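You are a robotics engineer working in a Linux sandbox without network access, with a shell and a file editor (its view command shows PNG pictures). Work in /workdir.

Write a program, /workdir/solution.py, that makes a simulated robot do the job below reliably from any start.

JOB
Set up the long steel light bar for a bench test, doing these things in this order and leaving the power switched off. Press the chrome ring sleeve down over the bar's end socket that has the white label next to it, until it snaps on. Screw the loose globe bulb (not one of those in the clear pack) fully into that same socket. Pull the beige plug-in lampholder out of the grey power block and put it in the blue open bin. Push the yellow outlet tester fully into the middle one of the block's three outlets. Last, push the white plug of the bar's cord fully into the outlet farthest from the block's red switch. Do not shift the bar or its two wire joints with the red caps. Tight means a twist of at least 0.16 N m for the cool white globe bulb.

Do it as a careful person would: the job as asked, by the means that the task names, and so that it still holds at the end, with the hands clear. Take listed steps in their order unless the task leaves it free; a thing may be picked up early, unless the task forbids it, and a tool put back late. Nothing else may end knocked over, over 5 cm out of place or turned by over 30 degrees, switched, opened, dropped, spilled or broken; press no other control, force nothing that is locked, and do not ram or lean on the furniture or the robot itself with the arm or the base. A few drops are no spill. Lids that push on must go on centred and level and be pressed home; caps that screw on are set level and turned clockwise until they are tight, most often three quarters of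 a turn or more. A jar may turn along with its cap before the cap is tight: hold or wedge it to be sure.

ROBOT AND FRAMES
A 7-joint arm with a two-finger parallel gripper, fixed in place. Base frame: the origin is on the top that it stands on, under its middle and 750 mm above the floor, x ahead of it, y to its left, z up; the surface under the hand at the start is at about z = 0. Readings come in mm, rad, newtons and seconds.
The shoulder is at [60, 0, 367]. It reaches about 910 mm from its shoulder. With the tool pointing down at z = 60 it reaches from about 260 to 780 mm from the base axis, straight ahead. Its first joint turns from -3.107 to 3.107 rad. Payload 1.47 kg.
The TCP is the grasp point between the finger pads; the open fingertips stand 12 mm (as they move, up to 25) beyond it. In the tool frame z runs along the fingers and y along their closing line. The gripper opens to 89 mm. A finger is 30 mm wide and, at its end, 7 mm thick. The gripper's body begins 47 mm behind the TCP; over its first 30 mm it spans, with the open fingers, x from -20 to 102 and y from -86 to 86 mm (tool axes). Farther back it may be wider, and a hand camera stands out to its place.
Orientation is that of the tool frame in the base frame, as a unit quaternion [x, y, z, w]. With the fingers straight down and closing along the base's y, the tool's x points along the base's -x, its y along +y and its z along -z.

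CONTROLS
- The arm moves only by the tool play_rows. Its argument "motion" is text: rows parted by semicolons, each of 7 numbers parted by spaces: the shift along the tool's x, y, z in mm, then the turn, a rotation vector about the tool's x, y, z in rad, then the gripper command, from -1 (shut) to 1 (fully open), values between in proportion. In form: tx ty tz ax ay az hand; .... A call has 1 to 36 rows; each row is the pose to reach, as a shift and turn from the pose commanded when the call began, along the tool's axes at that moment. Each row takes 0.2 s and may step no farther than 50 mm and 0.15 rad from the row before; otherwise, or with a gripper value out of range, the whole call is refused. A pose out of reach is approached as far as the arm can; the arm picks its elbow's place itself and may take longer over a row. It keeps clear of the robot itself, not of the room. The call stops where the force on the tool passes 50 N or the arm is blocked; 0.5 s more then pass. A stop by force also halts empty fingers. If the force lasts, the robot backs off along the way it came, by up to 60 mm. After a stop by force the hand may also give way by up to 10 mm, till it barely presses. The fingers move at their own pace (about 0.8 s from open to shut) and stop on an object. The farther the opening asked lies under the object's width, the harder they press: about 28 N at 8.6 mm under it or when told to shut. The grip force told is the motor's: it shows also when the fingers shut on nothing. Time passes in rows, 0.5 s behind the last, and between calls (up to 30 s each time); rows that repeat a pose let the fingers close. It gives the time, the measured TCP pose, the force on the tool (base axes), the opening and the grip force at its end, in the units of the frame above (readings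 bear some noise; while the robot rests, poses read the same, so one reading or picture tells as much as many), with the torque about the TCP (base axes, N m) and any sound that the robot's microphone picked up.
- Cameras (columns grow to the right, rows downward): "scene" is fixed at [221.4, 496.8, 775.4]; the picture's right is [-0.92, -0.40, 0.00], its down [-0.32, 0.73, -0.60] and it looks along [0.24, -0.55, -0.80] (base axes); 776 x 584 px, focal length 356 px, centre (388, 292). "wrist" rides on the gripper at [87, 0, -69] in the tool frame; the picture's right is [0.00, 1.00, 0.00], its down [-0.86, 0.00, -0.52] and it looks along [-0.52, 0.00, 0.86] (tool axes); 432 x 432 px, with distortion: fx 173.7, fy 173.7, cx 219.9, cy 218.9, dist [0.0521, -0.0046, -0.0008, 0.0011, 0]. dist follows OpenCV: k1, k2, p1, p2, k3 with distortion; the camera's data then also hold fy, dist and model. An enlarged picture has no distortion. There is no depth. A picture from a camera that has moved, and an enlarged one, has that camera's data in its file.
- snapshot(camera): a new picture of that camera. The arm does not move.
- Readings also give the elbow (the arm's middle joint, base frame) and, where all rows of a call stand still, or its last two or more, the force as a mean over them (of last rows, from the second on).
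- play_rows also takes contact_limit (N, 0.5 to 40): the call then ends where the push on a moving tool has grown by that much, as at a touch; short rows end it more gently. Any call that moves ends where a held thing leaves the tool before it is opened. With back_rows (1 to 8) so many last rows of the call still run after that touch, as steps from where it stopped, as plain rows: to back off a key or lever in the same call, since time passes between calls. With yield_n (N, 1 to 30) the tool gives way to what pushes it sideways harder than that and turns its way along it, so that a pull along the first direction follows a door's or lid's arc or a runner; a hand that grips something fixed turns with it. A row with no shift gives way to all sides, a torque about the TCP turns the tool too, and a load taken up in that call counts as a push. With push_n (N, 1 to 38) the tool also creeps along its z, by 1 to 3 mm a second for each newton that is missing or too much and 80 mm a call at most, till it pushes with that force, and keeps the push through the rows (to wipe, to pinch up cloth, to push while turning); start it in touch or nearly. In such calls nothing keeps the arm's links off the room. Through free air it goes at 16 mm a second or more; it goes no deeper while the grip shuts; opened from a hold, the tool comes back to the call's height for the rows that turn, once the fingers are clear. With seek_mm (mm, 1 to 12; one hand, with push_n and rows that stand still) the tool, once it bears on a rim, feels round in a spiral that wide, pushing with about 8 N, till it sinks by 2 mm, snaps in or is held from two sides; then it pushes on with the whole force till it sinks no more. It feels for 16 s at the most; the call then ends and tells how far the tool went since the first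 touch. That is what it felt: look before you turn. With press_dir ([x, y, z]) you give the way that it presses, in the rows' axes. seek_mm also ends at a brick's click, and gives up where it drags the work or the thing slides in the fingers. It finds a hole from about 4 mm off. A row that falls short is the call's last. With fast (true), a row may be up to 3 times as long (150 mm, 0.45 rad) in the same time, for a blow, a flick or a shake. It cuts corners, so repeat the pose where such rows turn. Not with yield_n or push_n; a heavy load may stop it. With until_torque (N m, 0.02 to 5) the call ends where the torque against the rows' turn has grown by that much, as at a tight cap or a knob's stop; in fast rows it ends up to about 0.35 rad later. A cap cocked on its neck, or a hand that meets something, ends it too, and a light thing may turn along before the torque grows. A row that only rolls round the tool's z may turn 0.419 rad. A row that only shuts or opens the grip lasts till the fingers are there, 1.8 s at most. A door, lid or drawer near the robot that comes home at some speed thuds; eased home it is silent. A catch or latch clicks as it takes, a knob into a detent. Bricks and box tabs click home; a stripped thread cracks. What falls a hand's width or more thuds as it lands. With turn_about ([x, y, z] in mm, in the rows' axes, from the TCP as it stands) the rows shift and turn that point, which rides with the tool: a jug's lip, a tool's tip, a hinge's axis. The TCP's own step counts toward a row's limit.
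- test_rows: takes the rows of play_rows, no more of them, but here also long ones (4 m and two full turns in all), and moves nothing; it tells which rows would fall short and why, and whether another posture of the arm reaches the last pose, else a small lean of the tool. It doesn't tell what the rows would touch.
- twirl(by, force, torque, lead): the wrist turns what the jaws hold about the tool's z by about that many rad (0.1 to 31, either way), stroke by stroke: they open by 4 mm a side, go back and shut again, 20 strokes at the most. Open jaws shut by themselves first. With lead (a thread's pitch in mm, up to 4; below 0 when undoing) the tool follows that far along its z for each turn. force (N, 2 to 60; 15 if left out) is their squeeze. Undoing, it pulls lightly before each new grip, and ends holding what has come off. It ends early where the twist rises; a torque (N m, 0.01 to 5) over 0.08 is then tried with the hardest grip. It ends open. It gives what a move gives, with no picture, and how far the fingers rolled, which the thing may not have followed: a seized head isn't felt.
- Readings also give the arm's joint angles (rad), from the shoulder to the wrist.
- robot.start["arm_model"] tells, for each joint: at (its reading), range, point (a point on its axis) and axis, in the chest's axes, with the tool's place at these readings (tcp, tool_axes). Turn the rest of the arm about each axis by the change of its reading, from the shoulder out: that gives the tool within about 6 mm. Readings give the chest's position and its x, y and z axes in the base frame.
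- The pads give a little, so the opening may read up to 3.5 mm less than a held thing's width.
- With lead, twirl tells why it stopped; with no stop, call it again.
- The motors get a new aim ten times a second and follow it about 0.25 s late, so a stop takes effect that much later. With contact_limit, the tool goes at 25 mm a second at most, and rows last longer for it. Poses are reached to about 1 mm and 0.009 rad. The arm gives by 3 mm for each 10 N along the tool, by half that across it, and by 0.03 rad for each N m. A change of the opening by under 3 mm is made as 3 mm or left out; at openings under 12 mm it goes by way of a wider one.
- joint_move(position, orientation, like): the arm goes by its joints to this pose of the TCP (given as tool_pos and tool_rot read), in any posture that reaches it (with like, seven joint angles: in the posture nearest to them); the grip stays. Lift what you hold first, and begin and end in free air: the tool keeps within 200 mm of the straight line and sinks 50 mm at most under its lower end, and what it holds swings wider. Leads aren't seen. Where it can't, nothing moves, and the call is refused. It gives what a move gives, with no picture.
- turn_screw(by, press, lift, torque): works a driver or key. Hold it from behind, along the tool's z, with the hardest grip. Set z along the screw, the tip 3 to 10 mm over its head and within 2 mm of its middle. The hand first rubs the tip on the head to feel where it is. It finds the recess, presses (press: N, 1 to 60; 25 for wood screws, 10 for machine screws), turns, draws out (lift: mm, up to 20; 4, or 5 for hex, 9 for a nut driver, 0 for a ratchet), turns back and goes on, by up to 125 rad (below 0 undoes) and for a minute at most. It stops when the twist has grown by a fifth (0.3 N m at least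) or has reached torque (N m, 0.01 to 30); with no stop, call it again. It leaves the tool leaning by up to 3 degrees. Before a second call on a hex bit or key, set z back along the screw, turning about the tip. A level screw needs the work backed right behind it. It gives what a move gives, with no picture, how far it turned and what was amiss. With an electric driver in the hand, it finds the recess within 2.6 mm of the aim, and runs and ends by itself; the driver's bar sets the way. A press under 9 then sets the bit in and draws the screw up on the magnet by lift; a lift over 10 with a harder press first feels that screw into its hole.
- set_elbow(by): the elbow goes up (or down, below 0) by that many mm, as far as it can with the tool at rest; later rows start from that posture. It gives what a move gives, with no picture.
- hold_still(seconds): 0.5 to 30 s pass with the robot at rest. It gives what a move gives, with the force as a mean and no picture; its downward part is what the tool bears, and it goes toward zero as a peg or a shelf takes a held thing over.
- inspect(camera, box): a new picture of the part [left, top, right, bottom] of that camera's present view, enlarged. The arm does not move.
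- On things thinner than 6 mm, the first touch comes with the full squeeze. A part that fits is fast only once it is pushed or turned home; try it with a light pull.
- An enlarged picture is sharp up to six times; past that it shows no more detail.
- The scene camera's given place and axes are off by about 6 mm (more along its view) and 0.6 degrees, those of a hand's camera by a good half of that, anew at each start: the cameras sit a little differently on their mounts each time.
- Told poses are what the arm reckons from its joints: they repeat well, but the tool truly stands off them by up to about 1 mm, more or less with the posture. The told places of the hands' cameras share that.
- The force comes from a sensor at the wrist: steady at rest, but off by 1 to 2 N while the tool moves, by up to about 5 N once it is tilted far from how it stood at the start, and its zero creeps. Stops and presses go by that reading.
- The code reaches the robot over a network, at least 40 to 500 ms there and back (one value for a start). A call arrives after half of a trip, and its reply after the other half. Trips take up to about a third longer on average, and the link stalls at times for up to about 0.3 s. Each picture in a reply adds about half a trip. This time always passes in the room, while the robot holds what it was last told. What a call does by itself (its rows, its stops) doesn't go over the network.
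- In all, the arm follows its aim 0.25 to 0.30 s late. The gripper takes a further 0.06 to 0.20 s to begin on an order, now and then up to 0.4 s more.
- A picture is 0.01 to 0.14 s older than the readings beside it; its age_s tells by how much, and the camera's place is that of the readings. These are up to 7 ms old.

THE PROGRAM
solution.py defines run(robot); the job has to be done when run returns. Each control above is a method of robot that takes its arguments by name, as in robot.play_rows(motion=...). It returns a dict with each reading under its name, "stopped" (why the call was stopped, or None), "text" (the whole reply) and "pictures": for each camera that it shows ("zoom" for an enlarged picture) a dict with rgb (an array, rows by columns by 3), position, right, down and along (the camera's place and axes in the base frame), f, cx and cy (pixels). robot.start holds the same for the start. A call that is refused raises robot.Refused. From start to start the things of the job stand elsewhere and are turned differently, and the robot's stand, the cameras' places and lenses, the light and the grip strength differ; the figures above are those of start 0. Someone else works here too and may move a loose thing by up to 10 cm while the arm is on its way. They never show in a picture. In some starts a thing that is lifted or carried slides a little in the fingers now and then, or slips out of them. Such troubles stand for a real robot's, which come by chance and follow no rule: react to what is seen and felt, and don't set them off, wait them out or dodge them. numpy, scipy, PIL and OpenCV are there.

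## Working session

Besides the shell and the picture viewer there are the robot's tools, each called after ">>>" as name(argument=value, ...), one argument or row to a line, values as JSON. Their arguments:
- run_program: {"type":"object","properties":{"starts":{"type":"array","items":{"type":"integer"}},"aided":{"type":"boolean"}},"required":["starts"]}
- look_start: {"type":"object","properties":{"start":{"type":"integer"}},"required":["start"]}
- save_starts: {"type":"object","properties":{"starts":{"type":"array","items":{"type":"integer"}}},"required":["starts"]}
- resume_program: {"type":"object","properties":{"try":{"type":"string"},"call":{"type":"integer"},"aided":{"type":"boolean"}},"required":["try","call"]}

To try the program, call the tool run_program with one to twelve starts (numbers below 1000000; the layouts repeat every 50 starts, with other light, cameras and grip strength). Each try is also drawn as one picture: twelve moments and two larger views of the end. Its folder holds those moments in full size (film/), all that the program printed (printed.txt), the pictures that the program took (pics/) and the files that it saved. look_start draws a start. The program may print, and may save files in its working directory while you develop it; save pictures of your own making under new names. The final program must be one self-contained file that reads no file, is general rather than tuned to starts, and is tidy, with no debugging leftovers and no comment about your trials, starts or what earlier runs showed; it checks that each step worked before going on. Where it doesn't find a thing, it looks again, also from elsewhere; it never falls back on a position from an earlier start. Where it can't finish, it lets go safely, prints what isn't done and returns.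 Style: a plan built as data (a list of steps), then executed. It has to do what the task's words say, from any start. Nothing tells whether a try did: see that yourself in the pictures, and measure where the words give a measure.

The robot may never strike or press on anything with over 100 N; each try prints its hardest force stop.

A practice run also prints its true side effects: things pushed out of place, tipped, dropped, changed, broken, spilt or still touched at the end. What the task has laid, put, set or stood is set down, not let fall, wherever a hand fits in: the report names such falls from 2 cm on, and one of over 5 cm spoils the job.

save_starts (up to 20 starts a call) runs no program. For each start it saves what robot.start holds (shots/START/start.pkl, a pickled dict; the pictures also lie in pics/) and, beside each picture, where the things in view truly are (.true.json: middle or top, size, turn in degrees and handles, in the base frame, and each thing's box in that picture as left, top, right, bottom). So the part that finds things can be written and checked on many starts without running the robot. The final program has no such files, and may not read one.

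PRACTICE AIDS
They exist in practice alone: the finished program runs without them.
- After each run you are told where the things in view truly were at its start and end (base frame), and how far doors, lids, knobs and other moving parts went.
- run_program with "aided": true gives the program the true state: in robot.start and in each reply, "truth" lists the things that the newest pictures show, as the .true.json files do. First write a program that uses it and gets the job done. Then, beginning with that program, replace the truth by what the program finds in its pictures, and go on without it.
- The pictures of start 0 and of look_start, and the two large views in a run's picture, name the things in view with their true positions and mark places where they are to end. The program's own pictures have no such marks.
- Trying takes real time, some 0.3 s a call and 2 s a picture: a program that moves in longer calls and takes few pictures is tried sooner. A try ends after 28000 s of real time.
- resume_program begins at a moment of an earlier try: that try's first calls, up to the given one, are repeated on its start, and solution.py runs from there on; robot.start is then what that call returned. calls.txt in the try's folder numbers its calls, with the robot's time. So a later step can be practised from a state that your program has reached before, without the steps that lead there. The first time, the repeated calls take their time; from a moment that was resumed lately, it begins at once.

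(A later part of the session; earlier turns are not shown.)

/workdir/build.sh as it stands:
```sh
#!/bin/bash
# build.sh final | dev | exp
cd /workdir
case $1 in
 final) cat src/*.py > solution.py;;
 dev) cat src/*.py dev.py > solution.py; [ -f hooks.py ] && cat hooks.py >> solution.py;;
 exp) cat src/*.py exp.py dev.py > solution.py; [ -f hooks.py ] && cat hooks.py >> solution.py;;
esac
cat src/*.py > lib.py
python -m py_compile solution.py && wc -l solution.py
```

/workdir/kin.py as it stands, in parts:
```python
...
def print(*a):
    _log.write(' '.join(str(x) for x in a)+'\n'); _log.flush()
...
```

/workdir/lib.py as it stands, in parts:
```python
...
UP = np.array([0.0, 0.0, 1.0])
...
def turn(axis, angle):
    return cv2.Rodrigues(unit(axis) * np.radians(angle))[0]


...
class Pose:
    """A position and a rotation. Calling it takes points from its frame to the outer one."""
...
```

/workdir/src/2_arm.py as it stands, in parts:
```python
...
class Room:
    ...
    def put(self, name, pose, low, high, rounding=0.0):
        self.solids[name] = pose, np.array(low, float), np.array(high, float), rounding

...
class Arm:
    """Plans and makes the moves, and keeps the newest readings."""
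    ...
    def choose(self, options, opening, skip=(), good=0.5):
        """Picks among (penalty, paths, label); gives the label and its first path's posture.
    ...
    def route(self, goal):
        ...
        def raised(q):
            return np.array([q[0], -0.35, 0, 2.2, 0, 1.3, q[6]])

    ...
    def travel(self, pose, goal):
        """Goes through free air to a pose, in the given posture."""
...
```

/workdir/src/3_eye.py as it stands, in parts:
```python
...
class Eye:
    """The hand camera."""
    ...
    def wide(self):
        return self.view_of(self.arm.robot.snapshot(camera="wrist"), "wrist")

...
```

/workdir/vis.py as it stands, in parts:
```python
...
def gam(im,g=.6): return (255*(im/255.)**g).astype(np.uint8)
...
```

>>> run_program(
  starts=[100,9,4,57,13,16,110,33],
  aided=true,
)

```text
start 100: the program ran to its end; ended at 61 s after 54 calls; force stops 0; side effects: none; picture: runs/045_start100/film.png
truly, at the start (base frame, mm): fourth lampholder middle [279.0, 203.0, 17.0], turned to 0.0 degrees (shut -2.0, open 2.0); plug-in lampholder middle [240.0, -295.0, 53.0], turned -90.0 degrees; parts bin top [442.0, -271.0, 4.0], turned -6.0 degrees; outlet tester middle [328.0, -91.0, 14.0], turned -107.0 degrees; middle bench outlet middle [240.0, -245.0, 31.0], turned -90.0 degrees; extension cord plug middle [71.0, 320.0, 8.0], turned -91.0 degrees; left bench outlet middle [240.0, -195.0, 31.0], turned -90.0 degrees; power block switch middle [240.0, -392.0, 44.0], turned to -12.0 degrees (shut -12.0, open 12.0); test button middle [250.0, -334.0, 42.0], slid to -0.0 (shut 0.0, open 3.0); dimmer knob middle [240.0, -463.0, 47.0], turned to 135.0 degrees (shut -135.0, open 135.0); reset button middle [230.0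, -334.0, 42.0], slid to -0.0 (shut 0.0, open 3.0); cross screwdriver middle [345.0, -475.0, 15.0], turned -84.0 degrees; voltage pen button middle [338.0, -264.0, 20.0], slid to -0.0 (shut 0.0, open 2.0); parts bin middle [442.0, -271.0, 38.0], turned -6.0 degrees; voltage pen middle [335.0, -250.0, 9.0], turned 99.0 degrees; pliers middle [183.0, -499.0, 8.0], turned 88.0 degrees
truly, at the end (base frame, mm): fourth lampholder middle [279.0, 203.0, 17.0], turned to 0.0 degrees (shut -2.0, open 2.0); plug-in lampholder middle [240.0, -295.0, 53.0], turned -90.0 degrees; outlet tester middle [328.0, -91.0, 14.0], turned -107.0 degrees; middle bench outlet middle [240.0, -245.0, 31.0], turned -90.0 degrees; extension cord plug middle [71.0, 320.0, 8.0], turned -91.0 degrees; left bench outlet middle [240.0, -195.0, 31.0], turned -90.0 degrees; neutral cord tail middle [181.0, 335.0, 3.0]; extension cord middle [169.0, 252.0, 5.0]; split cord end middle [188.0, 288.0, 2.0], turned -90.0 degrees; white wire splice middle [173.0, 385.0, 7.0], turned -152.0 degrees; wire nut middle [168.0, 395.0, 7.0], turned -152.0 degrees; live cord tail middle [197.0, 351.0, 3.0]; wire nut middle [178.0, 418.0, 7.0], turned -127.0 degrees; black wire splice middle [187.0, 412.0, 7.0], turned -127.0 degrees; white lead middle [244.0, 366.0, 30.0]; black lead middle [251.0, 362.0, 34.0]
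truly, parts that move: fourth lampholder turns from -2 (shut) to 2 (open) degrees: 0 at the start, 0 to 0 on the way, 0 at the end; power block switch turns from -12 (shut) to 12 (open) degrees: -12 at the start, -12 to -12 on the way, -12 at the end; test button slides from 0 (shut) to 3 (open) mm: -0 at the start, -0 to -0 on the way, -0 at the end; dimmer knob turns from -135 (shut) to 135 (open) degrees: 135 at the start, 135 to 135 on the way, 135 at the end; reset button slides from 0 (shut) to 3 (open) mm: -0 at the start, -0 to -0 on the way, -0 at the end; voltage pen button slides from 0 (shut) to 2 (open) mm: -0 at the start, -0 to -0 on the way, -0 at the end; third lampholder turns from -2 (shut) to 2 (open) degrees: 0 at the start, 0 to 0 on the way, 0 at the end; desk lamp shade turns from 0 (shut) to 30 (open) degrees: -0 at the start, -0 to -0 on the way, -0 at the end

start 9: the program ran to its end; ended at 33 s after 27 calls; force stops 0; side effects: none; picture: runs/045_start9/film.png
truly, at the start (base frame, mm): fourth lampholder middle [229.0, 253.0, 17.0], turned to 0.0 degrees (shut -2.0, open 2.0); plug-in lampholder middle [190.0, -245.0, 53.0], turned -90.0 degrees; parts bin top [410.0, -342.0, 4.0], turned -166.0 degrees; outlet tester middle [278.0, -41.0, 14.0], turned -107.0 degrees; middle bench outlet middle [190.0, -195.0, 31.0], turned -90.0 degrees; extension cord plug middle [21.0, 370.0, 8.0], turned -91.0 degrees; left bench outlet middle [190.0, -145.0, 31.0], turned -90.0 degrees; cool white globe bulb middle [390.0, 100.0, 50.0], turned -90.0 degrees; packed mirror middle [573.0, 407.0, 280.0], turned -90.0 degrees; mounting crossbar middle [325.0, 259.0, 1.0], turned -111.0 degrees; chrome socket sleeve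 middle [398.0, 327.0, 11.0], turned -90.0 degrees
truly, at the end (base frame, mm): fourth lampholder middle [229.0, 253.0, 17.0], turned to 0.0 degrees (shut -2.0, open 2.0); plug-in lampholder middle [190.0, -245.0, 53.0], turned -90.0 degrees; parts bin top [410.0, -342.0, 4.0], turned -166.0 degrees; outlet tester middle [278.0, -41.0, 14.0], turned -107.0 degrees; middle bench outlet middle [190.0, -195.0, 31.0], turned -90.0 degrees; extension cord plug middle [21.0, 370.0, 8.0], turned -91.0 degrees; left bench outlet middle [190.0, -145.0, 31.0], turned -90.0 degrees; battery cap middle [275.0, -127.0, 10.0], turned 99.0 degrees; voltage pen middle [285.0, -200.0, 9.0], turned 99.0 degrees; parts dish middle [540.0, -155.0, 21.0], turned -90.0 degrees; cool white globe bulb middle [390.0, 100.0, 50.0], turned -90.0 degrees; parts bin middle [410.0, -342.0, 38.0], turned -166.0 degrees; power block switch middle [190.0, -342.0, 44.0], turned to -12.0 degrees (shut -12.0, open 12.0); cross screwdriver middle [295.0, -425.0, 15.0], turned -84.0 degrees; dimmer knob middle [190.0, -413.0, 47.0], turned to 135.0 degrees (shut -135.0, open 135.0); cardboard bulb tray middle [555.0, -415.0, 14.0], turned -90.0 degrees
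truly, parts that move: fourth lampholder turns from -2 (shut) to 2 (open) degrees: 0 at the start, 0 to 0 on the way, 0 at the end; desk lamp shade turns from 0 (shut) to 30 (open) degrees: -0 at the start, -0 to -0 on the way, -0 at the end; third lampholder turns from -2 (shut) to 2 (open) degrees: 0 at the start, 0 to 0 on the way, 0 at the end; test button slides from 0 (shut) to 3 (open) mm: -0 at the start, -0 to -0 on the way, -0 at the end; power block switch turns from -12 (shut) to 12 (open) degrees: -12 at the start, -12 to -12 on the way, -12 at the end; dimmer knob turns from -135 (shut) to 135 (open) degrees: 135 at the start, 135 to 135 on the way, 135 at the end; reset button slides from 0 (shut) to 3 (open) mm: -0 at the start, -0 to -0 on the way, -0 at the end
Traceback (most recent call last):
  File "solution.py", line 500, in run
    try: _run(Recorder(robot))
         ~~~~^^^^^^^^^^^^^^^^^
  File "solution.py", line 458, in run
    P=see([240,-220,40],d,s,a); eye.zoom(P,60)
  File "solution.py", line 456, in see
    go([(abs(a)/60+abs(s-slant)/15,eye.pose_to_see(P,d,az+a,s)) for a in (0,30,-30,60,-60) for s in (slant,slant+15,slant-15,slant-30,slant-45)]); return P
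    ~~^^^^^^^^^^^^^^^^^^^^^^^^^^^^^^^^^^^^^^^^^^^^^^^^^^^^^^^^^^^^^^^^^^^^^^^^^^^^^^^^^^^^^^^^^^^^^^^^^^^^^^^^^^^^^^^^^^^^^^^^^^^^^^^^^^^^^^^^^^^
  File "solution.py", line 446, in go
    pose,q=arm.choose([(c,[[p]],p) for c,p in opts],arm.width); arm.travel(pose,q)
                                                                ~~~~~~~~~~^^^^^^^^
  File "solution.py", line 332, in travel
    raise Trouble(f"a move was refused: {refusal}") from None
<run_path>.Trouble: a move was refused: it found no way there; nothing moved

start 4: the program ran to its end; ended at 87 s after 57 calls; force stops 0; side effects: none; picture: runs/045_start4/film.png
truly, at the start (base frame, mm): fourth lampholder middle [279.0, 603.0, 17.0], turned to 0.0 degrees (shut -2.0, open 2.0); plug-in lampholder middle [240.0, 105.0, 53.0], turned -90.0 degrees; parts bin top [461.0, -30.0, 4.0], turned -8.0 degrees; outlet tester middle [328.0, 309.0, 14.0], turned -107.0 degrees; middle bench outlet middle [240.0, 155.0, 31.0], turned -90.0 degrees; extension cord plug middle [71.0, 720.0, 8.0], turned -91.0 degrees; left bench outlet middle [240.0, 205.0, 31.0], turned -90.0 degrees; battery cap middle [325.0, 223.0, 10.0], turned 99.0 degrees; reset button middle [230.0, 66.0, 42.0], slid to -0.0 (shut 0.0, open 3.0); test button middle [250.0, 66.0, 42.0], slid to -0.0 (shut 0.0, open 3.0); voltage pen middle [335.0, 150.0, 9.0], turned 99.0 degrees
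truly, at the end (base frame, mm): fourth lampholder middle [279.0, 603.0, 17.0], turned to 0.0 degrees (shut -2.0, open 2.0); plug-in lampholder middle [240.0, 105.0, 53.0], turned -90.0 degrees; parts bin top [461.0, -30.0, 4.0], turned -8.0 degrees; outlet tester middle [328.0, 309.0, 14.0], turned -107.0 degrees; middle bench outlet middle [240.0, 155.0, 31.0], turned -90.0 degrees; extension cord plug middle [71.0, 720.0, 8.0], turned -91.0 degrees; left bench outlet middle [240.0, 205.0, 31.0], turned -90.0 degrees; neutral cord tail middle [181.0, 735.0, 3.0]; extension cord middle [169.0, 652.0, 5.0]; split cord end middle [188.0, 688.0, 2.0], turned -90.0 degrees; white wire splice middle [173.0, 785.0, 7.0], turned -152.0 degrees; wire nut middle [168.0, 795.0, 7.0], turned -152.0 degrees; live cord tail middle [197.0, 751.0, 3.0]; wire nut middle [178.0, 818.0, 7.0], turned -127.0 degrees; black wire splice middle [187.0, 812.0, 7.0], turned -127.0 degrees; white lead middle [244.0, 766.0, 30.0]
truly, parts that move: fourth lampholder turns from -2 (shut) to 2 (open) degrees: 0 at the start, 0 to 0 on the way, 0 at the end; reset button slides from 0 (shut) to 3 (open) mm: -0 at the start, -0 to -0 on the way, -0 at the end; test button slides from 0 (shut) to 3 (open) mm: -0 at the start, -0 to -0 on the way, -0 at the end; power block switch turns from -12 (shut) to 12 (open) degrees: -12 at the start, -12 to -12 on the way, -12 at the end; dimmer knob turns from -135 (shut) to 135 (open) degrees: 135 at the start, 135 to 135 on the way, 135 at the end; glass cleaner trigger turns from 0 (shut) to 20 (open) degrees: -0 at the start, -0 to -0 on the way, -0 at the end; voltage pen button slides from 0 (shut) to 2 (open) mm: -0 at the start, -0 to -0 on the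 way, -0 at the end; third lampholder turns from -2 (shut) to 2 (open) degrees: 0 at the start, 0 to 0 on the way, 0 at the end

start 57: the program ran to its end; ended at 67 s after 54 calls; force stops 0; side effects: none; picture: runs/045_start57/film.png
truly, at the start (base frame, mm): fourth lampholder middle [279.0, 153.0, 17.0], turned to 0.0 degrees (shut -2.0, open 2.0); plug-in lampholder middle [240.0, -345.0, 53.0], turned -90.0 degrees; outlet tester middle [328.0, -141.0, 14.0], turned -107.0 degrees; middle bench outlet middle [240.0, -295.0, 31.0], turned -90.0 degrees; extension cord plug middle [71.0, 270.0, 8.0], turned -91.0 degrees; left bench outlet middle [240.0, -245.0, 31.0], turned -90.0 degrees; packed mirror middle [623.0, 307.0, 280.0], turned -90.0 degrees; cool white globe bulb middle [440.0, 0.0, 50.0], turned -90.0 degrees; chrome socket sleeve middle [448.0, 227.0, 11.0], turned -90.0 degrees; mounting crossbar middle [375.0, 159.0, 1.0], turned -111.0 degrees; third lampholder middle [264.0, 297.0, 17.0], turned to 0.0 degrees (shut -2.0, open 2.0); black lead middle [251.0, 312.0, 34.0]; white lead middle [244.0, 316.0, 30.0]; desk lamp shade middle [382.0, 506.0, 403.0], turned to -0.0 degrees (shut 0.0, open 30.0); split cord end middle [188.0, 238.0, 2.0], turned -90.0 degrees; extension cord middle [169.0, 202.0, 5.0]
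truly, at the end (base frame, mm): fourth lampholder middle [279.0, 153.0, 17.0], turned to 0.0 degrees (shut -2.0, open 2.0); plug-in lampholder middle [240.0, -345.0, 53.0], turned -90.0 degrees; outlet tester middle [328.0, -141.0, 14.0], turned -107.0 degrees; middle bench outlet middle [240.0, -295.0, 31.0], turned -90.0 degrees; extension cord plug middle [71.0, 270.0, 8.0], turned -91.0 degrees; left bench outlet middle [240.0, -245.0, 31.0], turned -90.0 degrees; neutral cord tail middle [181.0, 285.0, 3.0]; extension cord middle [169.0, 202.0, 5.0]; split cord end middle [188.0, 238.0, 2.0], turned -90.0 degrees; white wire splice middle [173.0, 335.0, 7.0], turned -152.0 degrees; wire nut middle [168.0, 345.0, 7.0], turned -152.0 degrees; live cord tail middle [197.0, 301.0, 3.0]; wire nut middle [178.0, 368.0, 7.0], turned -127.0 degrees; black wire splice middle [187.0, 362.0, 7.0], turned -127.0 degrees; white lead middle [244.0, 316.0, 30.0]; black lead middle [251.0, 312.0, 34.0]
truly, parts that move: fourth lampholder turns from -2 (shut) to 2 (open) degrees: 0 at the start, 0 to 0 on the way, 0 at the end; third lampholder turns from -2 (shut) to 2 (open) degrees: 0 at the start, 0 to 0 on the way, 0 at the end; desk lamp shade turns from 0 (shut) to 30 (open) degrees: -0 at the start, -0 to -0 on the way, -0 at the end; desk lamp button slides from 0 (shut) to 4 (open) mm: -0 at the start, -0 to -0 on the way, -0 at the end; test button slides from 0 (shut) to 3 (open) mm: -0 at the start, -0 to -0 on the way, -0 at the end; power block switch turns from -12 (shut) to 12 (open) degrees: -12 at the start, -12 to -12 on the way, -12 at the end; dimmer knob turns from -135 (shut) to 135 (open) degrees: 135 at the start, 135 to 135 on the way, 135 at the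 end; reset button slides from 0 (shut) to 3 (open) mm: -0 at the start, -0 to -0 on the way, -0 at the end

start 13: the program ran to its end; ended at 66 s after 53 calls; force stops 0; side effects: none; picture: runs/045_start13/film.png
truly, at the start (base frame, mm): fourth lampholder middle [279.0, 203.0, 17.0], turned to 0.0 degrees (shut -2.0, open 2.0); plug-in lampholder middle [240.0, -295.0, 53.0], turned -90.0 degrees; parts bin top [466.0, -541.0, 4.0], turned -175.0 degrees; outlet tester middle [328.0, -91.0, 14.0], turned -107.0 degrees; middle bench outlet middle [240.0, -245.0, 31.0], turned -90.0 degrees; extension cord plug middle [71.0, 320.0, 8.0], turned -91.0 degrees; left bench outlet middle [240.0, -195.0, 31.0], turned -90.0 degrees; voltage pen middle [335.0, -250.0, 9.0], turned 99.0 degrees; test button middle [250.0, -334.0, 42.0], slid to -0.0 (shut 0.0, open 3.0); battery cap middle [324.0, -177.0, 10.0], turned 99.0 degrees; reset button middle [230.0, -334.0, 42.0], slid to -0.0 (shut 0.0, open 3.0); power block switch middle [240.0, -392.0, 44.0], turned to -12.0 degrees (shut -12.0, open 12.0); dimmer knob middle [240.0, -463.0, 47.0], turned to 135.0 degrees (shut -135.0, open 135.0); cross screwdriver middle [345.0, -475.0, 15.0], turned -84.0 degrees; parts dish middle [590.0, -205.0, 21.0], turned -90.0 degrees; cool white globe bulb middle [440.0, 50.0, 50.0], turned -90.0 degrees
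truly, at the end (base frame, mm): fourth lampholder middle [279.0, 203.0, 17.0], turned to 0.0 degrees (shut -2.0, open 2.0); plug-in lampholder middle [240.0, -295.0, 53.0], turned -90.0 degrees; parts bin top [466.0, -541.0, 4.0], turned -175.0 degrees; outlet tester middle [328.0, -91.0, 14.0], turned -107.0 degrees; middle bench outlet middle [240.0, -245.0, 31.0], turned -90.0 degrees; extension cord plug middle [71.0, 320.0, 8.0], turned -91.0 degrees; left bench outlet middle [240.0, -195.0, 31.0], turned -90.0 degrees; neutral cord tail middle [181.0, 335.0, 3.0]; extension cord middle [169.0, 252.0, 5.0]; split cord end middle [188.0, 288.0, 2.0], turned -90.0 degrees; white wire splice middle [173.0, 385.0, 7.0], turned -152.0 degrees; wire nut middle [168.0, 395.0, 7.0], turned -152.0 degrees; live cord tail middle [197.0, 351.0, 3.0]; wire nut middle [178.0, 418.0, 7.0], turned -127.0 degrees; black wire splice middle [187.0, 412.0, 7.0], turned -127.0 degrees; white lead middle [244.0, 366.0, 30.0]
truly, parts that move: fourth lampholder turns from -2 (shut) to 2 (open) degrees: 0 at the start, 0 to 0 on the way, 0 at the end; test button slides from 0 (shut) to 3 (open) mm: -0 at the start, -0 to -0 on the way, -0 at the end; reset button slides from 0 (shut) to 3 (open) mm: -0 at the start, -0 to -0 on the way, -0 at the end; power block switch turns from -12 (shut) to 12 (open) degrees: -12 at the start, -12 to -12 on the way, -12 at the end; dimmer knob turns from -135 (shut) to 135 (open) degrees: 135 at the start, 135 to 135 on the way, 135 at the end; third lampholder turns from -2 (shut) to 2 (open) degrees: 0 at the start, 0 to 0 on the way, 0 at the end; desk lamp shade turns from 0 (shut) to 30 (open) degrees: -0 at the start, -0 to -0 on the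 way, -0 at the end; voltage pen button slides from 0 (shut) to 2 (open) mm: -0 at the start, -0 to -0 on the way, -0 at the end

start 16: the program ran to its end; ended at 36 s after 20 calls; force stops 0; side effects: none; picture: runs/045_start16/film.png
truly, at the start (base frame, mm): fourth lampholder middle [229.0, 203.0, 17.0], turned to 0.0 degrees (shut -2.0, open 2.0); plug-in lampholder middle [190.0, -295.0, 53.0], turned -90.0 degrees; parts bin top [422.0, -457.0, 4.0], turned -179.0 degrees; outlet tester middle [278.0, -91.0, 14.0], turned -107.0 degrees; middle bench outlet middle [190.0, -245.0, 31.0], turned -90.0 degrees; extension cord plug middle [21.0, 320.0, 8.0], turned -91.0 degrees; left bench outlet middle [190.0, -195.0, 31.0], turned -90.0 degrees; parts dish middle [540.0, -205.0, 21.0], turned -90.0 degrees; cool white globe bulb middle [390.0, 50.0, 50.0], turned -90.0 degrees; battery cap middle [274.0, -177.0, 10.0], turned 99.0 degrees; voltage pen button middle [288.0, -264.0, 20.0], slid to -0.0 (shut 0.0, open 2.0); voltage pen middle [285.0, -250.0, 9.0], turned 99.0 degrees; parts bin middle [422.0, -457.0, 38.0], turned -179.0 degrees; power block switch middle [190.0, -392.0, 44.0], turned to -12.0 degrees (shut -12.0, open 12.0)
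truly, at the end (base frame, mm): fourth lampholder middle [229.0, 203.0, 17.0], turned to 0.0 degrees (shut -2.0, open 2.0); plug-in lampholder middle [190.0, -295.0, 53.0], turned -90.0 degrees; parts bin top [422.0, -457.0, 4.0], turned -179.0 degrees; outlet tester middle [278.0, -91.0, 14.0], turned -107.0 degrees; middle bench outlet middle [190.0, -245.0, 31.0], turned -90.0 degrees; extension cord plug middle [21.0, 320.0, 8.0], turned -91.0 degrees; left bench outlet middle [190.0, -195.0, 31.0], turned -90.0 degrees; voltage pen middle [285.0, -250.0, 9.0], turned 99.0 degrees; battery cap middle [274.0, -177.0, 10.0], turned 99.0 degrees; test button middle [200.0, -334.0, 42.0], slid to -0.0 (shut 0.0, open 3.0); parts dish middle [540.0, -205.0, 21.0], turned -90.0 degrees; reset button middle [180.0, -334.0, 42.0], slid to -0.0 (shut 0.0, open 3.0); cool white globe bulb middle [390.0, 50.0, 50.0], turned -90.0 degrees; power block switch middle [190.0, -392.0, 44.0], turned to -12.0 degrees (shut -12.0, open 12.0); parts bin middle [422.0, -457.0, 38.0], turned -179.0 degrees
truly, parts that move: fourth lampholder turns from -2 (shut) to 2 (open) degrees: 0 at the start, 0 to 0 on the way, 0 at the end; voltage pen button slides from 0 (shut) to 2 (open) mm: -0 at the start, -0 to -0 on the way, -0 at the end; power block switch turns from -12 (shut) to 12 (open) degrees: -12 at the start, -12 to -12 on the way, -12 at the end; dimmer knob turns from -135 (shut) to 135 (open) degrees: 135 at the start, 135 to 135 on the way, 135 at the end; test button slides from 0 (shut) to 3 (open) mm: -0 at the start, -0 to -0 on the way, -0 at the end; reset button slides from 0 (shut) to 3 (open) mm: -0 at the start, -0 to -0 on the way, -0 at the end; third lampholder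 turns from -2 (shut) to 2 (open) degrees: 0 at the start, 0 to 0 on the way, 0 at the end; desk lamp shade turns from 0 (shut) to 30 (open) degrees: -0 at the start, -0 to -0 on the way, -0 at the end
Traceback (most recent call last):
  File "solution.py", line 500, in run
    try: _run(Recorder(robot))
         ~~~~^^^^^^^^^^^^^^^^^
  File "solution.py", line 458, in run
    P=see([240,-220,40],d,s,a); eye.zoom(P,60)
  File "solution.py", line 456, in see
    go([(abs(a)/60+abs(s-slant)/15,eye.pose_to_see(P,d,az+a,s)) for a in (0,30,-30,60,-60) for s in (slant,slant+15,slant-15,slant-30,slant-45)]); return P
    ~~^^^^^^^^^^^^^^^^^^^^^^^^^^^^^^^^^^^^^^^^^^^^^^^^^^^^^^^^^^^^^^^^^^^^^^^^^^^^^^^^^^^^^^^^^^^^^^^^^^^^^^^^^^^^^^^^^^^^^^^^^^^^^^^^^^^^^^^^^^^
  File "solution.py", line 446, in go
    pose,q=arm.choose([(c,[[p]],p) for c,p in opts],arm.width); arm.travel(pose,q)
                                                                ~~~~~~~~~~^^^^^^^^
  File "solution.py", line 334, in travel
    raise Trouble(f"a move was stopped: {self.reply['stopped']}")
<run_path>.Trouble: a move was stopped: the arm was blocked; the commanded pose is now the measured one

start 110: the program ran to its end; ended at 75 s after 58 calls; force stops 0; side effects: none; picture: runs/045_start110/film.png
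truly, at the start (base frame, mm): fourth lampholder middle [279.0, 253.0, 17.0], turned to 0.0 degrees (shut -2.0, open 2.0); plug-in lampholder middle [240.0, -245.0, 53.0], turned -90.0 degrees; parts bin top [472.0, -365.0, 4.0], turned 12.0 degrees; outlet tester middle [328.0, -41.0, 14.0], turned -107.0 degrees; middle bench outlet middle [240.0, -195.0, 31.0], turned -90.0 degrees; extension cord plug middle [71.0, 370.0, 8.0], turned -91.0 degrees; left bench outlet middle [240.0, -145.0, 31.0], turned -90.0 degrees; voltage pen button middle [338.0, -214.0, 20.0], slid to -0.0 (shut 0.0, open 2.0); battery cap middle [325.0, -127.0, 10.0], turned 99.0 degrees; voltage pen middle [335.0, -200.0, 9.0], turned 99.0 degrees; parts dish middle [590.0, -155.0, 21.0], turned -90.0 degrees; cool white globe bulb middle [440.0, 100.0, 50.0], turned -90.0 degrees; test button middle [250.0, -284.0, 42.0], slid to -0.0 (shut 0.0, open 3.0); parts bin middle [472.0, -365.0, 38.0], turned 12.0 degrees; power block switch middle [240.0, -342.0, 44.0], turned to -12.0 degrees (shut -12.0, open 12.0); cross screwdriver middle [345.0, -425.0, 15.0], turned -84.0 degrees
truly, at the end (base frame, mm): fourth lampholder middle [279.0, 253.0, 17.0], turned to 0.0 degrees (shut -2.0, open 2.0); plug-in lampholder middle [240.0, -245.0, 53.0], turned -90.0 degrees; outlet tester middle [328.0, -41.0, 14.0], turned -107.0 degrees; middle bench outlet middle [240.0, -195.0, 31.0], turned -90.0 degrees; extension cord plug middle [71.0, 370.0, 8.0], turned -91.0 degrees; left bench outlet middle [240.0, -145.0, 31.0], turned -90.0 degrees; neutral cord tail middle [181.0, 385.0, 3.0]; extension cord middle [169.0, 302.0, 5.0]; split cord end middle [188.0, 338.0, 2.0], turned -90.0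 degrees; white wire splice middle [173.0, 435.0, 7.0], turned -152.0 degrees; wire nut middle [168.0, 445.0, 7.0], turned -152.0 degrees; live cord tail middle [197.0, 401.0, 3.0]; wire nut middle [178.0, 468.0, 7.0], turned -127.0 degrees; black wire splice middle [187.0, 462.0, 7.0], turned -127.0 degrees; white lead middle [244.0, 416.0, 30.0]; black lead middle [251.0, 412.0, 34.0]
truly, parts that move: fourth lampholder turns from -2 (shut) to 2 (open) degrees: 0 at the start, 0 to 0 on the way, 0 at the end; voltage pen button slides from 0 (shut) to 2 (open) mm: -0 at the start, -0 to -0 on the way, -0 at the end; test button slides from 0 (shut) to 3 (open) mm: -0 at the start, -0 to -0 on the way, -0 at the end; power block switch turns from -12 (shut) to 12 (open) degrees: -12 at the start, -12 to -12 on the way, -12 at the end; dimmer knob turns from -135 (shut) to 135 (open) degrees: 135 at the start, 135 to 135 on the way, 135 at the end; reset button slides from 0 (shut) to 3 (open) mm: -0 at the start, -0 to -0 on the way, -0 at the end; third lampholder turns from -2 (shut) to 2 (open) degrees: 0 at the start, 0 to 0 on the way, 0 at the end

start 33: the program ran to its end; ended at 73 s after 54 calls; force stops 0; side effects: none; picture: runs/045_start33/film.png
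truly, at the start (base frame, mm): fourth lampholder middle [279.0, 203.0, 17.0], turned to 0.0 degrees (shut -2.0, open 2.0); plug-in lampholder middle [240.0, -295.0, 53.0], turned -90.0 degrees; parts bin top [440.0, -145.0, 4.0], turned 175.0 degrees; outlet tester middle [328.0, -91.0, 14.0], turned -107.0 degrees; middle bench outlet middle [240.0, -245.0, 31.0], turned -90.0 degrees; extension cord plug middle [71.0, 320.0, 8.0], turned -91.0 degrees; left bench outlet middle [240.0, -195.0, 31.0], turned -90.0 degrees; parts bin middle [440.0, -145.0, 38.0], turned 175.0 degrees; voltage pen button middle [338.0, -264.0, 20.0], slid to -0.0 (shut 0.0, open 2.0); parts dish middle [590.0, -205.0, 21.0], turned -90.0 degrees; voltage pen middle [335.0, -250.0, 9.0], turned 99.0 degrees; battery cap middle [324.0, -177.0, 10.0], turned 99.0 degrees; power block switch middle [240.0, -392.0, 44.0], turned to -12.0 degrees (shut -12.0, open 12.0); cross screwdriver middle [345.0, -475.0, 15.0], turned -84.0 degrees; cardboard bulb tray middle [605.0, -465.0, 14.0], turned -90.0 degrees; dimmer knob middle [240.0, -463.0, 47.0], turned to 135.0 degrees (shut -135.0, open 135.0)
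truly, at the end (base frame, mm): fourth lampholder middle [279.0, 203.0, 17.0], turned to 0.0 degrees (shut -2.0, open 2.0); plug-in lampholder middle [240.0, -295.0, 53.0], turned -90.0 degrees; parts bin top [440.0, -145.0, 4.0], turned 175.0 degrees; outlet tester middle [328.0, -91.0, 14.0], turned -107.0 degrees; middle bench outlet middle [240.0, -245.0, 31.0], turned -90.0 degrees; extension cord plug middle [71.0, 320.0, 8.0], turned -91.0 degrees; left bench outlet middle [240.0, -195.0, 31.0], turned -90.0 degrees; neutral cord tail middle [181.0, 335.0, 3.0]; extension cord middle [169.0, 252.0, 5.0]; split cord end middle [188.0, 288.0, 2.0], turned -90.0 degrees; white wire splice middle [173.0, 385.0, 7.0], turned -152.0 degrees; wire nut middle [168.0, 395.0, 7.0], turned -152.0 degrees; live cord tail middle [197.0, 351.0, 3.0]; wire nut middle [178.0, 418.0, 7.0], turned -127.0 degrees; black wire splice middle [187.0, 412.0, 7.0], turned -127.0 degrees; white lead middle [244.0, 366.0, 30.0]
truly, parts that move: fourth lampholder turns from -2 (shut) to 2 (open) degrees: 0 at the start, 0 to 0 on the way, 0 at the end; voltage pen button slides from 0 (shut) to 2 (open) mm: -0 at the start, -0 to -0 on the way, -0 at the end; power block switch turns from -12 (shut) to 12 (open) degrees: -12 at the start, -12 to -12 on the way, -12 at the end; dimmer knob turns from -135 (shut) to 135 (open) degrees: 135 at the start, 135 to 135 on the way, 135 at the end; test button slides from 0 (shut) to 3 (open) mm: -0 at the start, -0 to -0 on the way, -0 at the end; reset button slides from 0 (shut) to 3 (open) mm: -0 at the start, -0 to -0 on the way, -0 at the end; third lampholder turns from -2 (shut) to 2 (open) degrees: 0 at the start, 0 to 0 on the way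, 0 at the end; desk lamp shade turns from 0 (shut) to 30 (open) degrees: -0 at the start, -0 to -0 on the way, -0 at the end
```

```bash
cd /workdir; for s in 9 16; do grep '^#' runs/045_start$s/log.txt | tail -n 14 | cut -c1-260 | sed 's/ M \[[^]]*\]//; s/see>go>travel//'; echo; done; python - <<'E'
import pickle,cv2,numpy as np
from vis import gam
o=pickle.load(open('runs/045_start100/shots.pkl','rb'))
ims=[cv2.resize(gam(c['pic']['rgb'],.8)[...,::-1],(288,288),interpolation=cv2.INTER_AREA) for c in o]
while len(ims)%7: ims.append(ims[0]*0)
cv2.imwrite('v/s.png',np.vstack([np.hstack(ims[i:i+7]) for i in range(0,len(ims),7)]))
E
```

```text
#14 joint  t17 [ 194.5 -176.6  124.8] F [-0.1 -0.5  0.1] w 88.8 q [-0.9, -0.24, -0.02, 2.97, -0.01, 0.58, 0.01] 
#15 joint  t18 [ 172.2 -198.9  127.2] F [-0.2 -0.4  0. ] w 88.8 q [-1.15, -0.24, -0.02, 2.97, 0.36, 0.58, 0.65] 
#16 pic 5 zoom
#17 joint  t20 [ 197.2 -254.4  205.6] F [ 0.1 -0.3  0.3] w 88.8 q [-1.14, -0.55, -0.03, 2.97, 0.36, 0.58, 0.65] 
#18 joint  t22 [ 318.  -242.7  199.4] F [ 0.1 -0.2  0.4] w 88.8 q [-0.68, -0.31, -0.01, 2.9, 0.95, 0.18, 0.48] 
#19 joint  t23 [ 346.1 -186.8  165.6] F [ 0.5 -0.2 -0.1] w 88.8 q [-0.26, -0.07, 0.06, 2.84, 1.53, -0.2, 0.33] 
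#20 joint  t25 [ 278.3 -113.2  148.1] F [0.3 0.2 0.2] w 88.8 q [0.17, 0.16, 0.12, 2.77, 2.1, -0.61, 0.17] 
#21 joint  t26 [ 206.7 -130.7  102.2] F [0.2 0.2 0.3] w 88.8 q [0.22, 0.47, 0.07, 2.77, 2.11, -0.61, 0.16] 
#22 pic 6 zoom
#23 joint  t28 [ 278.3 -115.3  148.1] F [ 0.4  0.1 -0.3] w 88.8 q [0.21, 0.17, 0.07, 2.77, 2.11, -0.6, 0.16] 
#24 joint  t29 [ 388.8 -121.1  180.2] F [0.6 0.1 0.4] w 88.8 q [0.1, -0.09, -0.04, 2.83, 1.53, -0.27, -0.07] 
#25 joint  t31 [ 425.2 -116.8  237.6] F [0.1 0.2 0.2] w 88.8 q [-0.22, -0.35, 0.04, 2.87, 1.01, 0.09, -0.36] 
#26 joint  t32 [ 383.2 -128.8  265.6] F [ 0.1 -0.3  0.1] w 88.8 q [-0.43, -0.61, 0.01, 2.93, 0.46, 0.42, -0.63] 
#27 joint_move REFUSED it found no way there; nothing moved 

#7 joint go>travel t12 [324.9 204.2 310.6] F [ 0.3  0.2 -0.1] w 88.9 q [0.64, -0.66, 0.02, 2.75, 0.01, 0.79, -0.0] 
#8 joint go>travel t13 [201.2 303.5 310.6] F [-0.2  0.6  0. ] w 88.9 q [1.11, -0.66, 0.02, 2.74, 0.02, 0.8, -0.01] 
#9 pic 2 wide
#10 joint  t16 [355.1 198.8 352.5] F [ 0.2  0.4 -0.3] w 88.9 q [0.58, -0.51, 0.01, 2.47, 0.01, 1.05, -0.0] 
#11 joint  t18 [433.1  13.8 393.2] F [0.2 0.4 0.1] w 88.9 q [0.04, -0.35, 0.0, 2.2, 0.0, 1.3, -0.0] 
#12 joint  t21 [ 375.7 -171.1  284.8] F [0.2 0.  0. ] w 88.9 q [-0.5, -0.3, 0.0, 2.46, 0.0, 1.01, 0.0] 
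#13 joint  t23 [ 220.  -269.2  189. ] F [0.1 0.3 0.3] w 88.9 q [-1.0, -0.24, -0.03, 2.72, -0.0, 0.72, 0.01] 
#14 pic 3 zoom
#15 joint  t26 [ 199.3 -217.8  133.3] F [0.2 0.1 0.3] w 88.9 q [-1.01, -0.26, 0.0, 3.0, 0.05, 0.4, -1.24] 
#16 pic 4 zoom
#17 joint  t30 [ 184.8 -226.7  132.9] F [-0.1 -0.2 -0.1] w 88.9 q [-1.06, -0.26, 0.0, 3.0, -0.03, 0.4, 1.23] 
#18 pic 5 zoom
#19 joint  t34 [ 296.  -252.5  247.3] F [ 0.   0.1 -0.2] w 88.9 q [-0.86, -0.31, 0.04, 2.6, 0.0, 0.85, 0.93] 
#20 joint  t35 [ 369.8 -204.4  378.5] F [-0.4  0.1 -0.6] w 88.9 q [-0.58, -0.36, -0.0, 2.25, 0.0, 1.26, 0.68] ['the wrist leant on something, up to 34 N', 'stopped: the arm was blocked; the commanded pose is now the measured 
```

View /workdir/v/s.png

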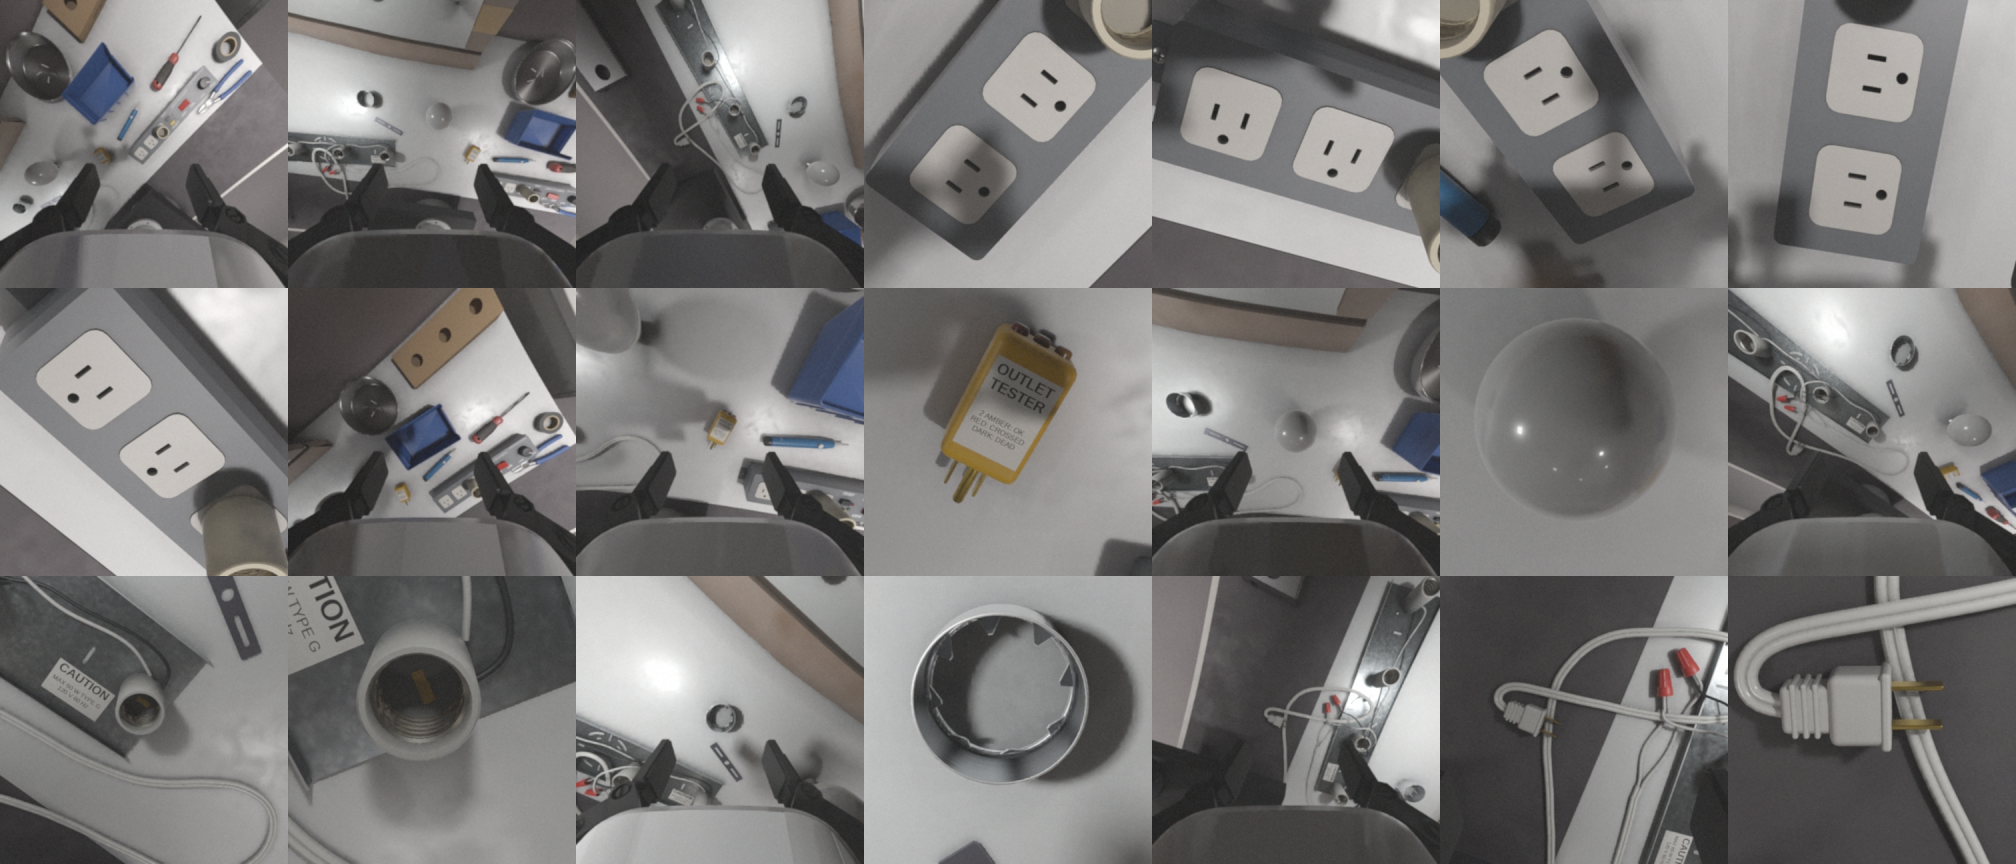

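```bash
cd /workdir; ls runs/045_start16/film; python - <<'E'
import cv2,glob,numpy as np,pickle
from vis import gam
f=sorted(glob.glob('runs/045_start16/film/*'))
ims=[cv2.imread(x) for x in f[-2:]]
print([i.shape for i in ims])
for s in (16,10):
    ims.append(pickle.load(open(f'shots/{s}/start.pkl','rb'))['pictures']['scene']['rgb'][...,::-1])
ims=[gam(cv2.resize(i,(776,584)),.7) for i in ims]
cv2.imwrite('v/s.png',np.vstack([np.hstack(ims[:2]),np.hstack(ims[2:])]))
E
```

```text
00_0s.png
01_5s.png
02_5s.png
03_11s.png
04_11s.png
05_18s.png
06_18s.png
07_26s.png
08_26s.png
09_34s.png
10_34s.png
11_36s.png
[(400, 640, 3), (400, 640, 3)]
```

View /workdir/v/s.png

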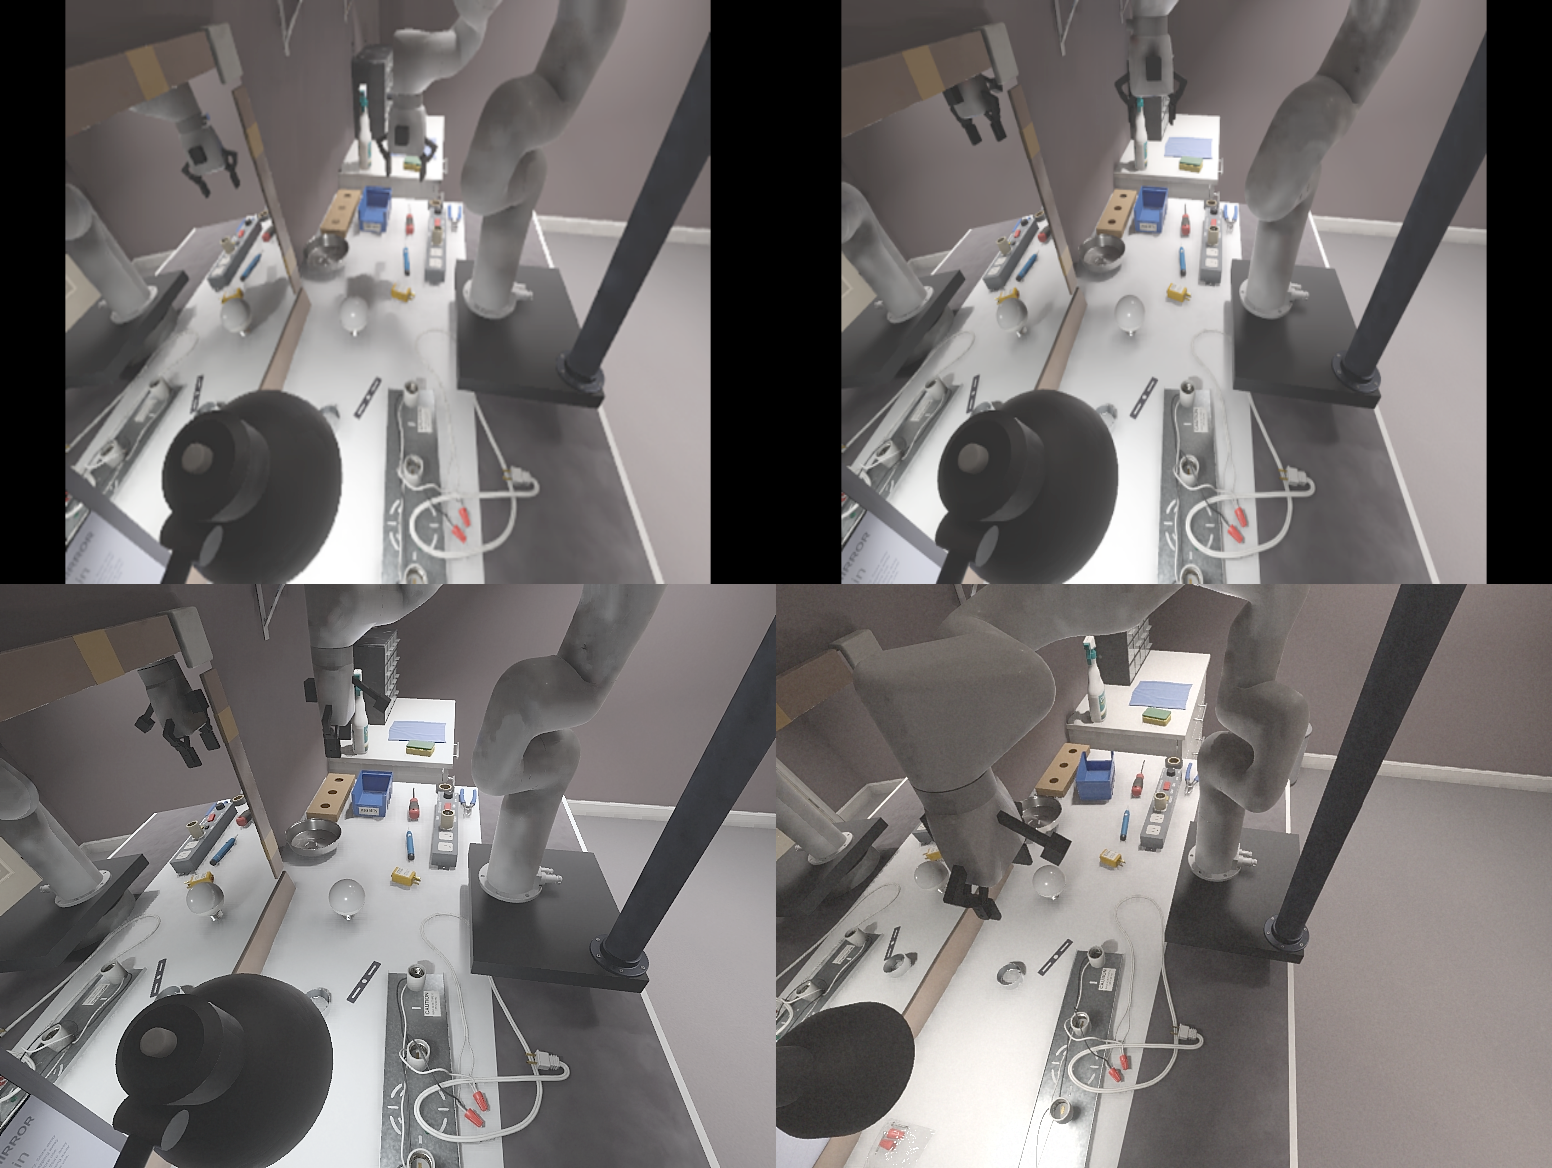

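```bash
cd /workdir; cp exp.py exp_collect.py; cat > exp.py <<'E'
def run(robot):
    arm=Arm(robot); eye=Eye(arm)
    def go(opts):
        pose,q=arm.choose([(c,[[p]],p) for c,p in opts],arm.width); arm.travel(pose,q)
    arm.room.put('things',Pose(),(150,-560,0),(560,700,110))
    arm.room.put('shelf',Pose(),(400,-900,640),(900,900,700))
    for P,az in (((400,-30,330),-30),((300,-330,330),-40),((330,250,330),30)):
        R=turn(UP,az)@turn([0,1,0],-65)@np.diag([-1.,1,-1])
        go([(0,Pose(P,R))]); eye.wide()
E
sed -i 's/np.array(\[q\[0\], -0.35, 0, 2.2, 0, 1.3, q\[6\]\])/np.array([q[0], -0.45, 0, 2.6, 0, 1.0, q[6]])/' src/2_arm.py; ./build.sh exp
```

```text
486 solution.py
```

>>> run_program(
  starts=[0],
  aided=true,
)

```text
start 0: the program ran to its end; ended at 23 s after 18 calls; force stops 0; side effects: none; picture: runs/046_start0/film.png
truly, at the start (base frame, mm): fourth lampholder middle [279.0, 203.0, 17.0], turned to 0.0 degrees (shut -2.0, open 2.0); plug-in lampholder middle [240.0, -295.0, 53.0], turned -90.0 degrees; parts bin top [442.0, -271.0, 4.0], turned -6.0 degrees; outlet tester middle [328.0, -91.0, 14.0], turned -107.0 degrees; middle bench outlet middle [240.0, -245.0, 31.0], turned -90.0 degrees; extension cord plug middle [71.0, 320.0, 8.0], turned -91.0 degrees; left bench outlet middle [240.0, -195.0, 31.0], turned -90.0 degrees; test button middle [250.0, -334.0, 42.0], slid to -0.0 (shut 0.0, open 3.0); battery cap middle [325.0, -177.0, 10.0], turned 99.0 degrees; voltage pen middle [335.0, -250.0, 9.0], turned 99.0 degrees; reset button middle [230.0, -334.0, 42.0], slid to -0.0 (shut 0.0, open 3.0); parts bin middle [442.0, -271.0, 38.0], turned -6.0 degrees; power block switch middle [240.0, -392.0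, 44.0], turned to -12.0 degrees (shut -12.0, open 12.0); dimmer knob middle [240.0, -463.0, 47.0], turned to 135.0 degrees (shut -135.0, open 135.0); cool white globe bulb middle [440.0, 50.0, 50.0], turned -90.0 degrees; cross screwdriver middle [345.0, -475.0, 15.0], turned -84.0 degrees
truly, at the end (base frame, mm): fourth lampholder middle [279.0, 203.0, 17.0], turned to 0.0 degrees (shut -2.0, open 2.0); plug-in lampholder middle [240.0, -295.0, 53.0], turned -90.0 degrees; parts bin top [442.0, -271.0, 4.0], turned -6.0 degrees; middle bench outlet middle [240.0, -245.0, 31.0], turned -90.0 degrees; extension cord plug middle [71.0, 320.0, 8.0], turned -91.0 degrees; packed mirror middle [623.0, 357.0, 280.0], turned -90.0 degrees; desk lamp shade middle [382.0, 556.0, 403.0], turned to -0.0 degrees (shut 0.0, open 30.0); black lead middle [251.0, 362.0, 34.0]; white lead middle [244.0, 366.0, 30.0]; third lampholder middle [264.0, 347.0, 17.0], turned to 0.0 degrees (shut -2.0, open 2.0); mounting crossbar middle [375.0, 209.0, 1.0], turned -111.0 degrees; chrome socket sleeve middle [447.0, 277.0, 11.0], turned -90.0 degrees; desk lamp button middle [377.0, 579.0, 463.0], slid to -0.0 (shut 0.0, open 4.0); extension cord middle [169.0, 252.0, 5.0]; live cord tail middle [197.0, 351.0, 3.0]; cool white globe bulb middle [440.0, 50.0, 50.0], turned -90.0 degrees
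truly, parts that move: fourth lampholder turns from -2 (shut) to 2 (open) degrees: 0 at the start, 0 to 0 on the way, 0 at the end; test button slides from 0 (shut) to 3 (open) mm: -0 at the start, -0 to -0 on the way, -0 at the end; reset button slides from 0 (shut) to 3 (open) mm: -0 at the start, -0 to -0 on the way, -0 at the end; power block switch turns from -12 (shut) to 12 (open) degrees: -12 at the start, -12 to -12 on the way, -12 at the end; dimmer knob turns from -135 (shut) to 135 (open) degrees: 135 at the start, 135 to 135 on the way, 135 at the end; third lampholder turns from -2 (shut) to 2 (open) degrees: 0 at the start, 0 to 0 on the way, 0 at the end; desk lamp shade turns from 0 (shut) to 30 (open) degrees: -0 at the start, -0 to -0 on the way, -0 at the end; desk lamp button slides from 0 (shut) to 4 (open) mm: -0 at the start, -0 to -0 on the way, -0 at the end
```

```bash
cd /workdir; cat > sp.py <<'E'
import pickle,sys,glob,cv2,numpy as np
from vis import gam
# sp.py RUNGLOB idx|all cols size
d=sys.argv[1]; ds=sorted(glob.glob('runs/'+d+'*')) if d!='-' else [sorted(glob.glob('runs/*'))[-1]]
cols=int(sys.argv[3]); sz=int(sys.argv[4]) if len(sys.argv)>4 else 432
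ims=[]
for d in ds:
    o=pickle.load(open(d+'/shots.pkl','rb'))
    idx=range(len(o)) if sys.argv[2]=='all' else range(*[int(v) for v in sys.argv[2].split(':')]) if ':' in sys.argv[2] else [int(i) for i in sys.argv[2].split(',')]
    for i in idx:
        if i>=len(o): continue
        im=cv2.resize(np.ascontiguousarray(gam(o[i]['pic']['rgb'],.75)[...,::-1]),(sz,sz),interpolation=cv2.INTER_AREA if sz<432 else cv2.INTER_CUBIC)
        cv2.putText(im,'%s:%d'%(d.split('start')[1],i),(3,14),0,.5,(0,255,255)); ims.append(im)
while len(ims)%cols: ims.append(ims[0]*0)
cv2.imwrite('v/s.png',np.vstack([np.hstack(ims[i:i+cols]) for i in range(0,len(ims),cols)]))
E
python sp.py - all 3 648
```

```text
(no output)
```

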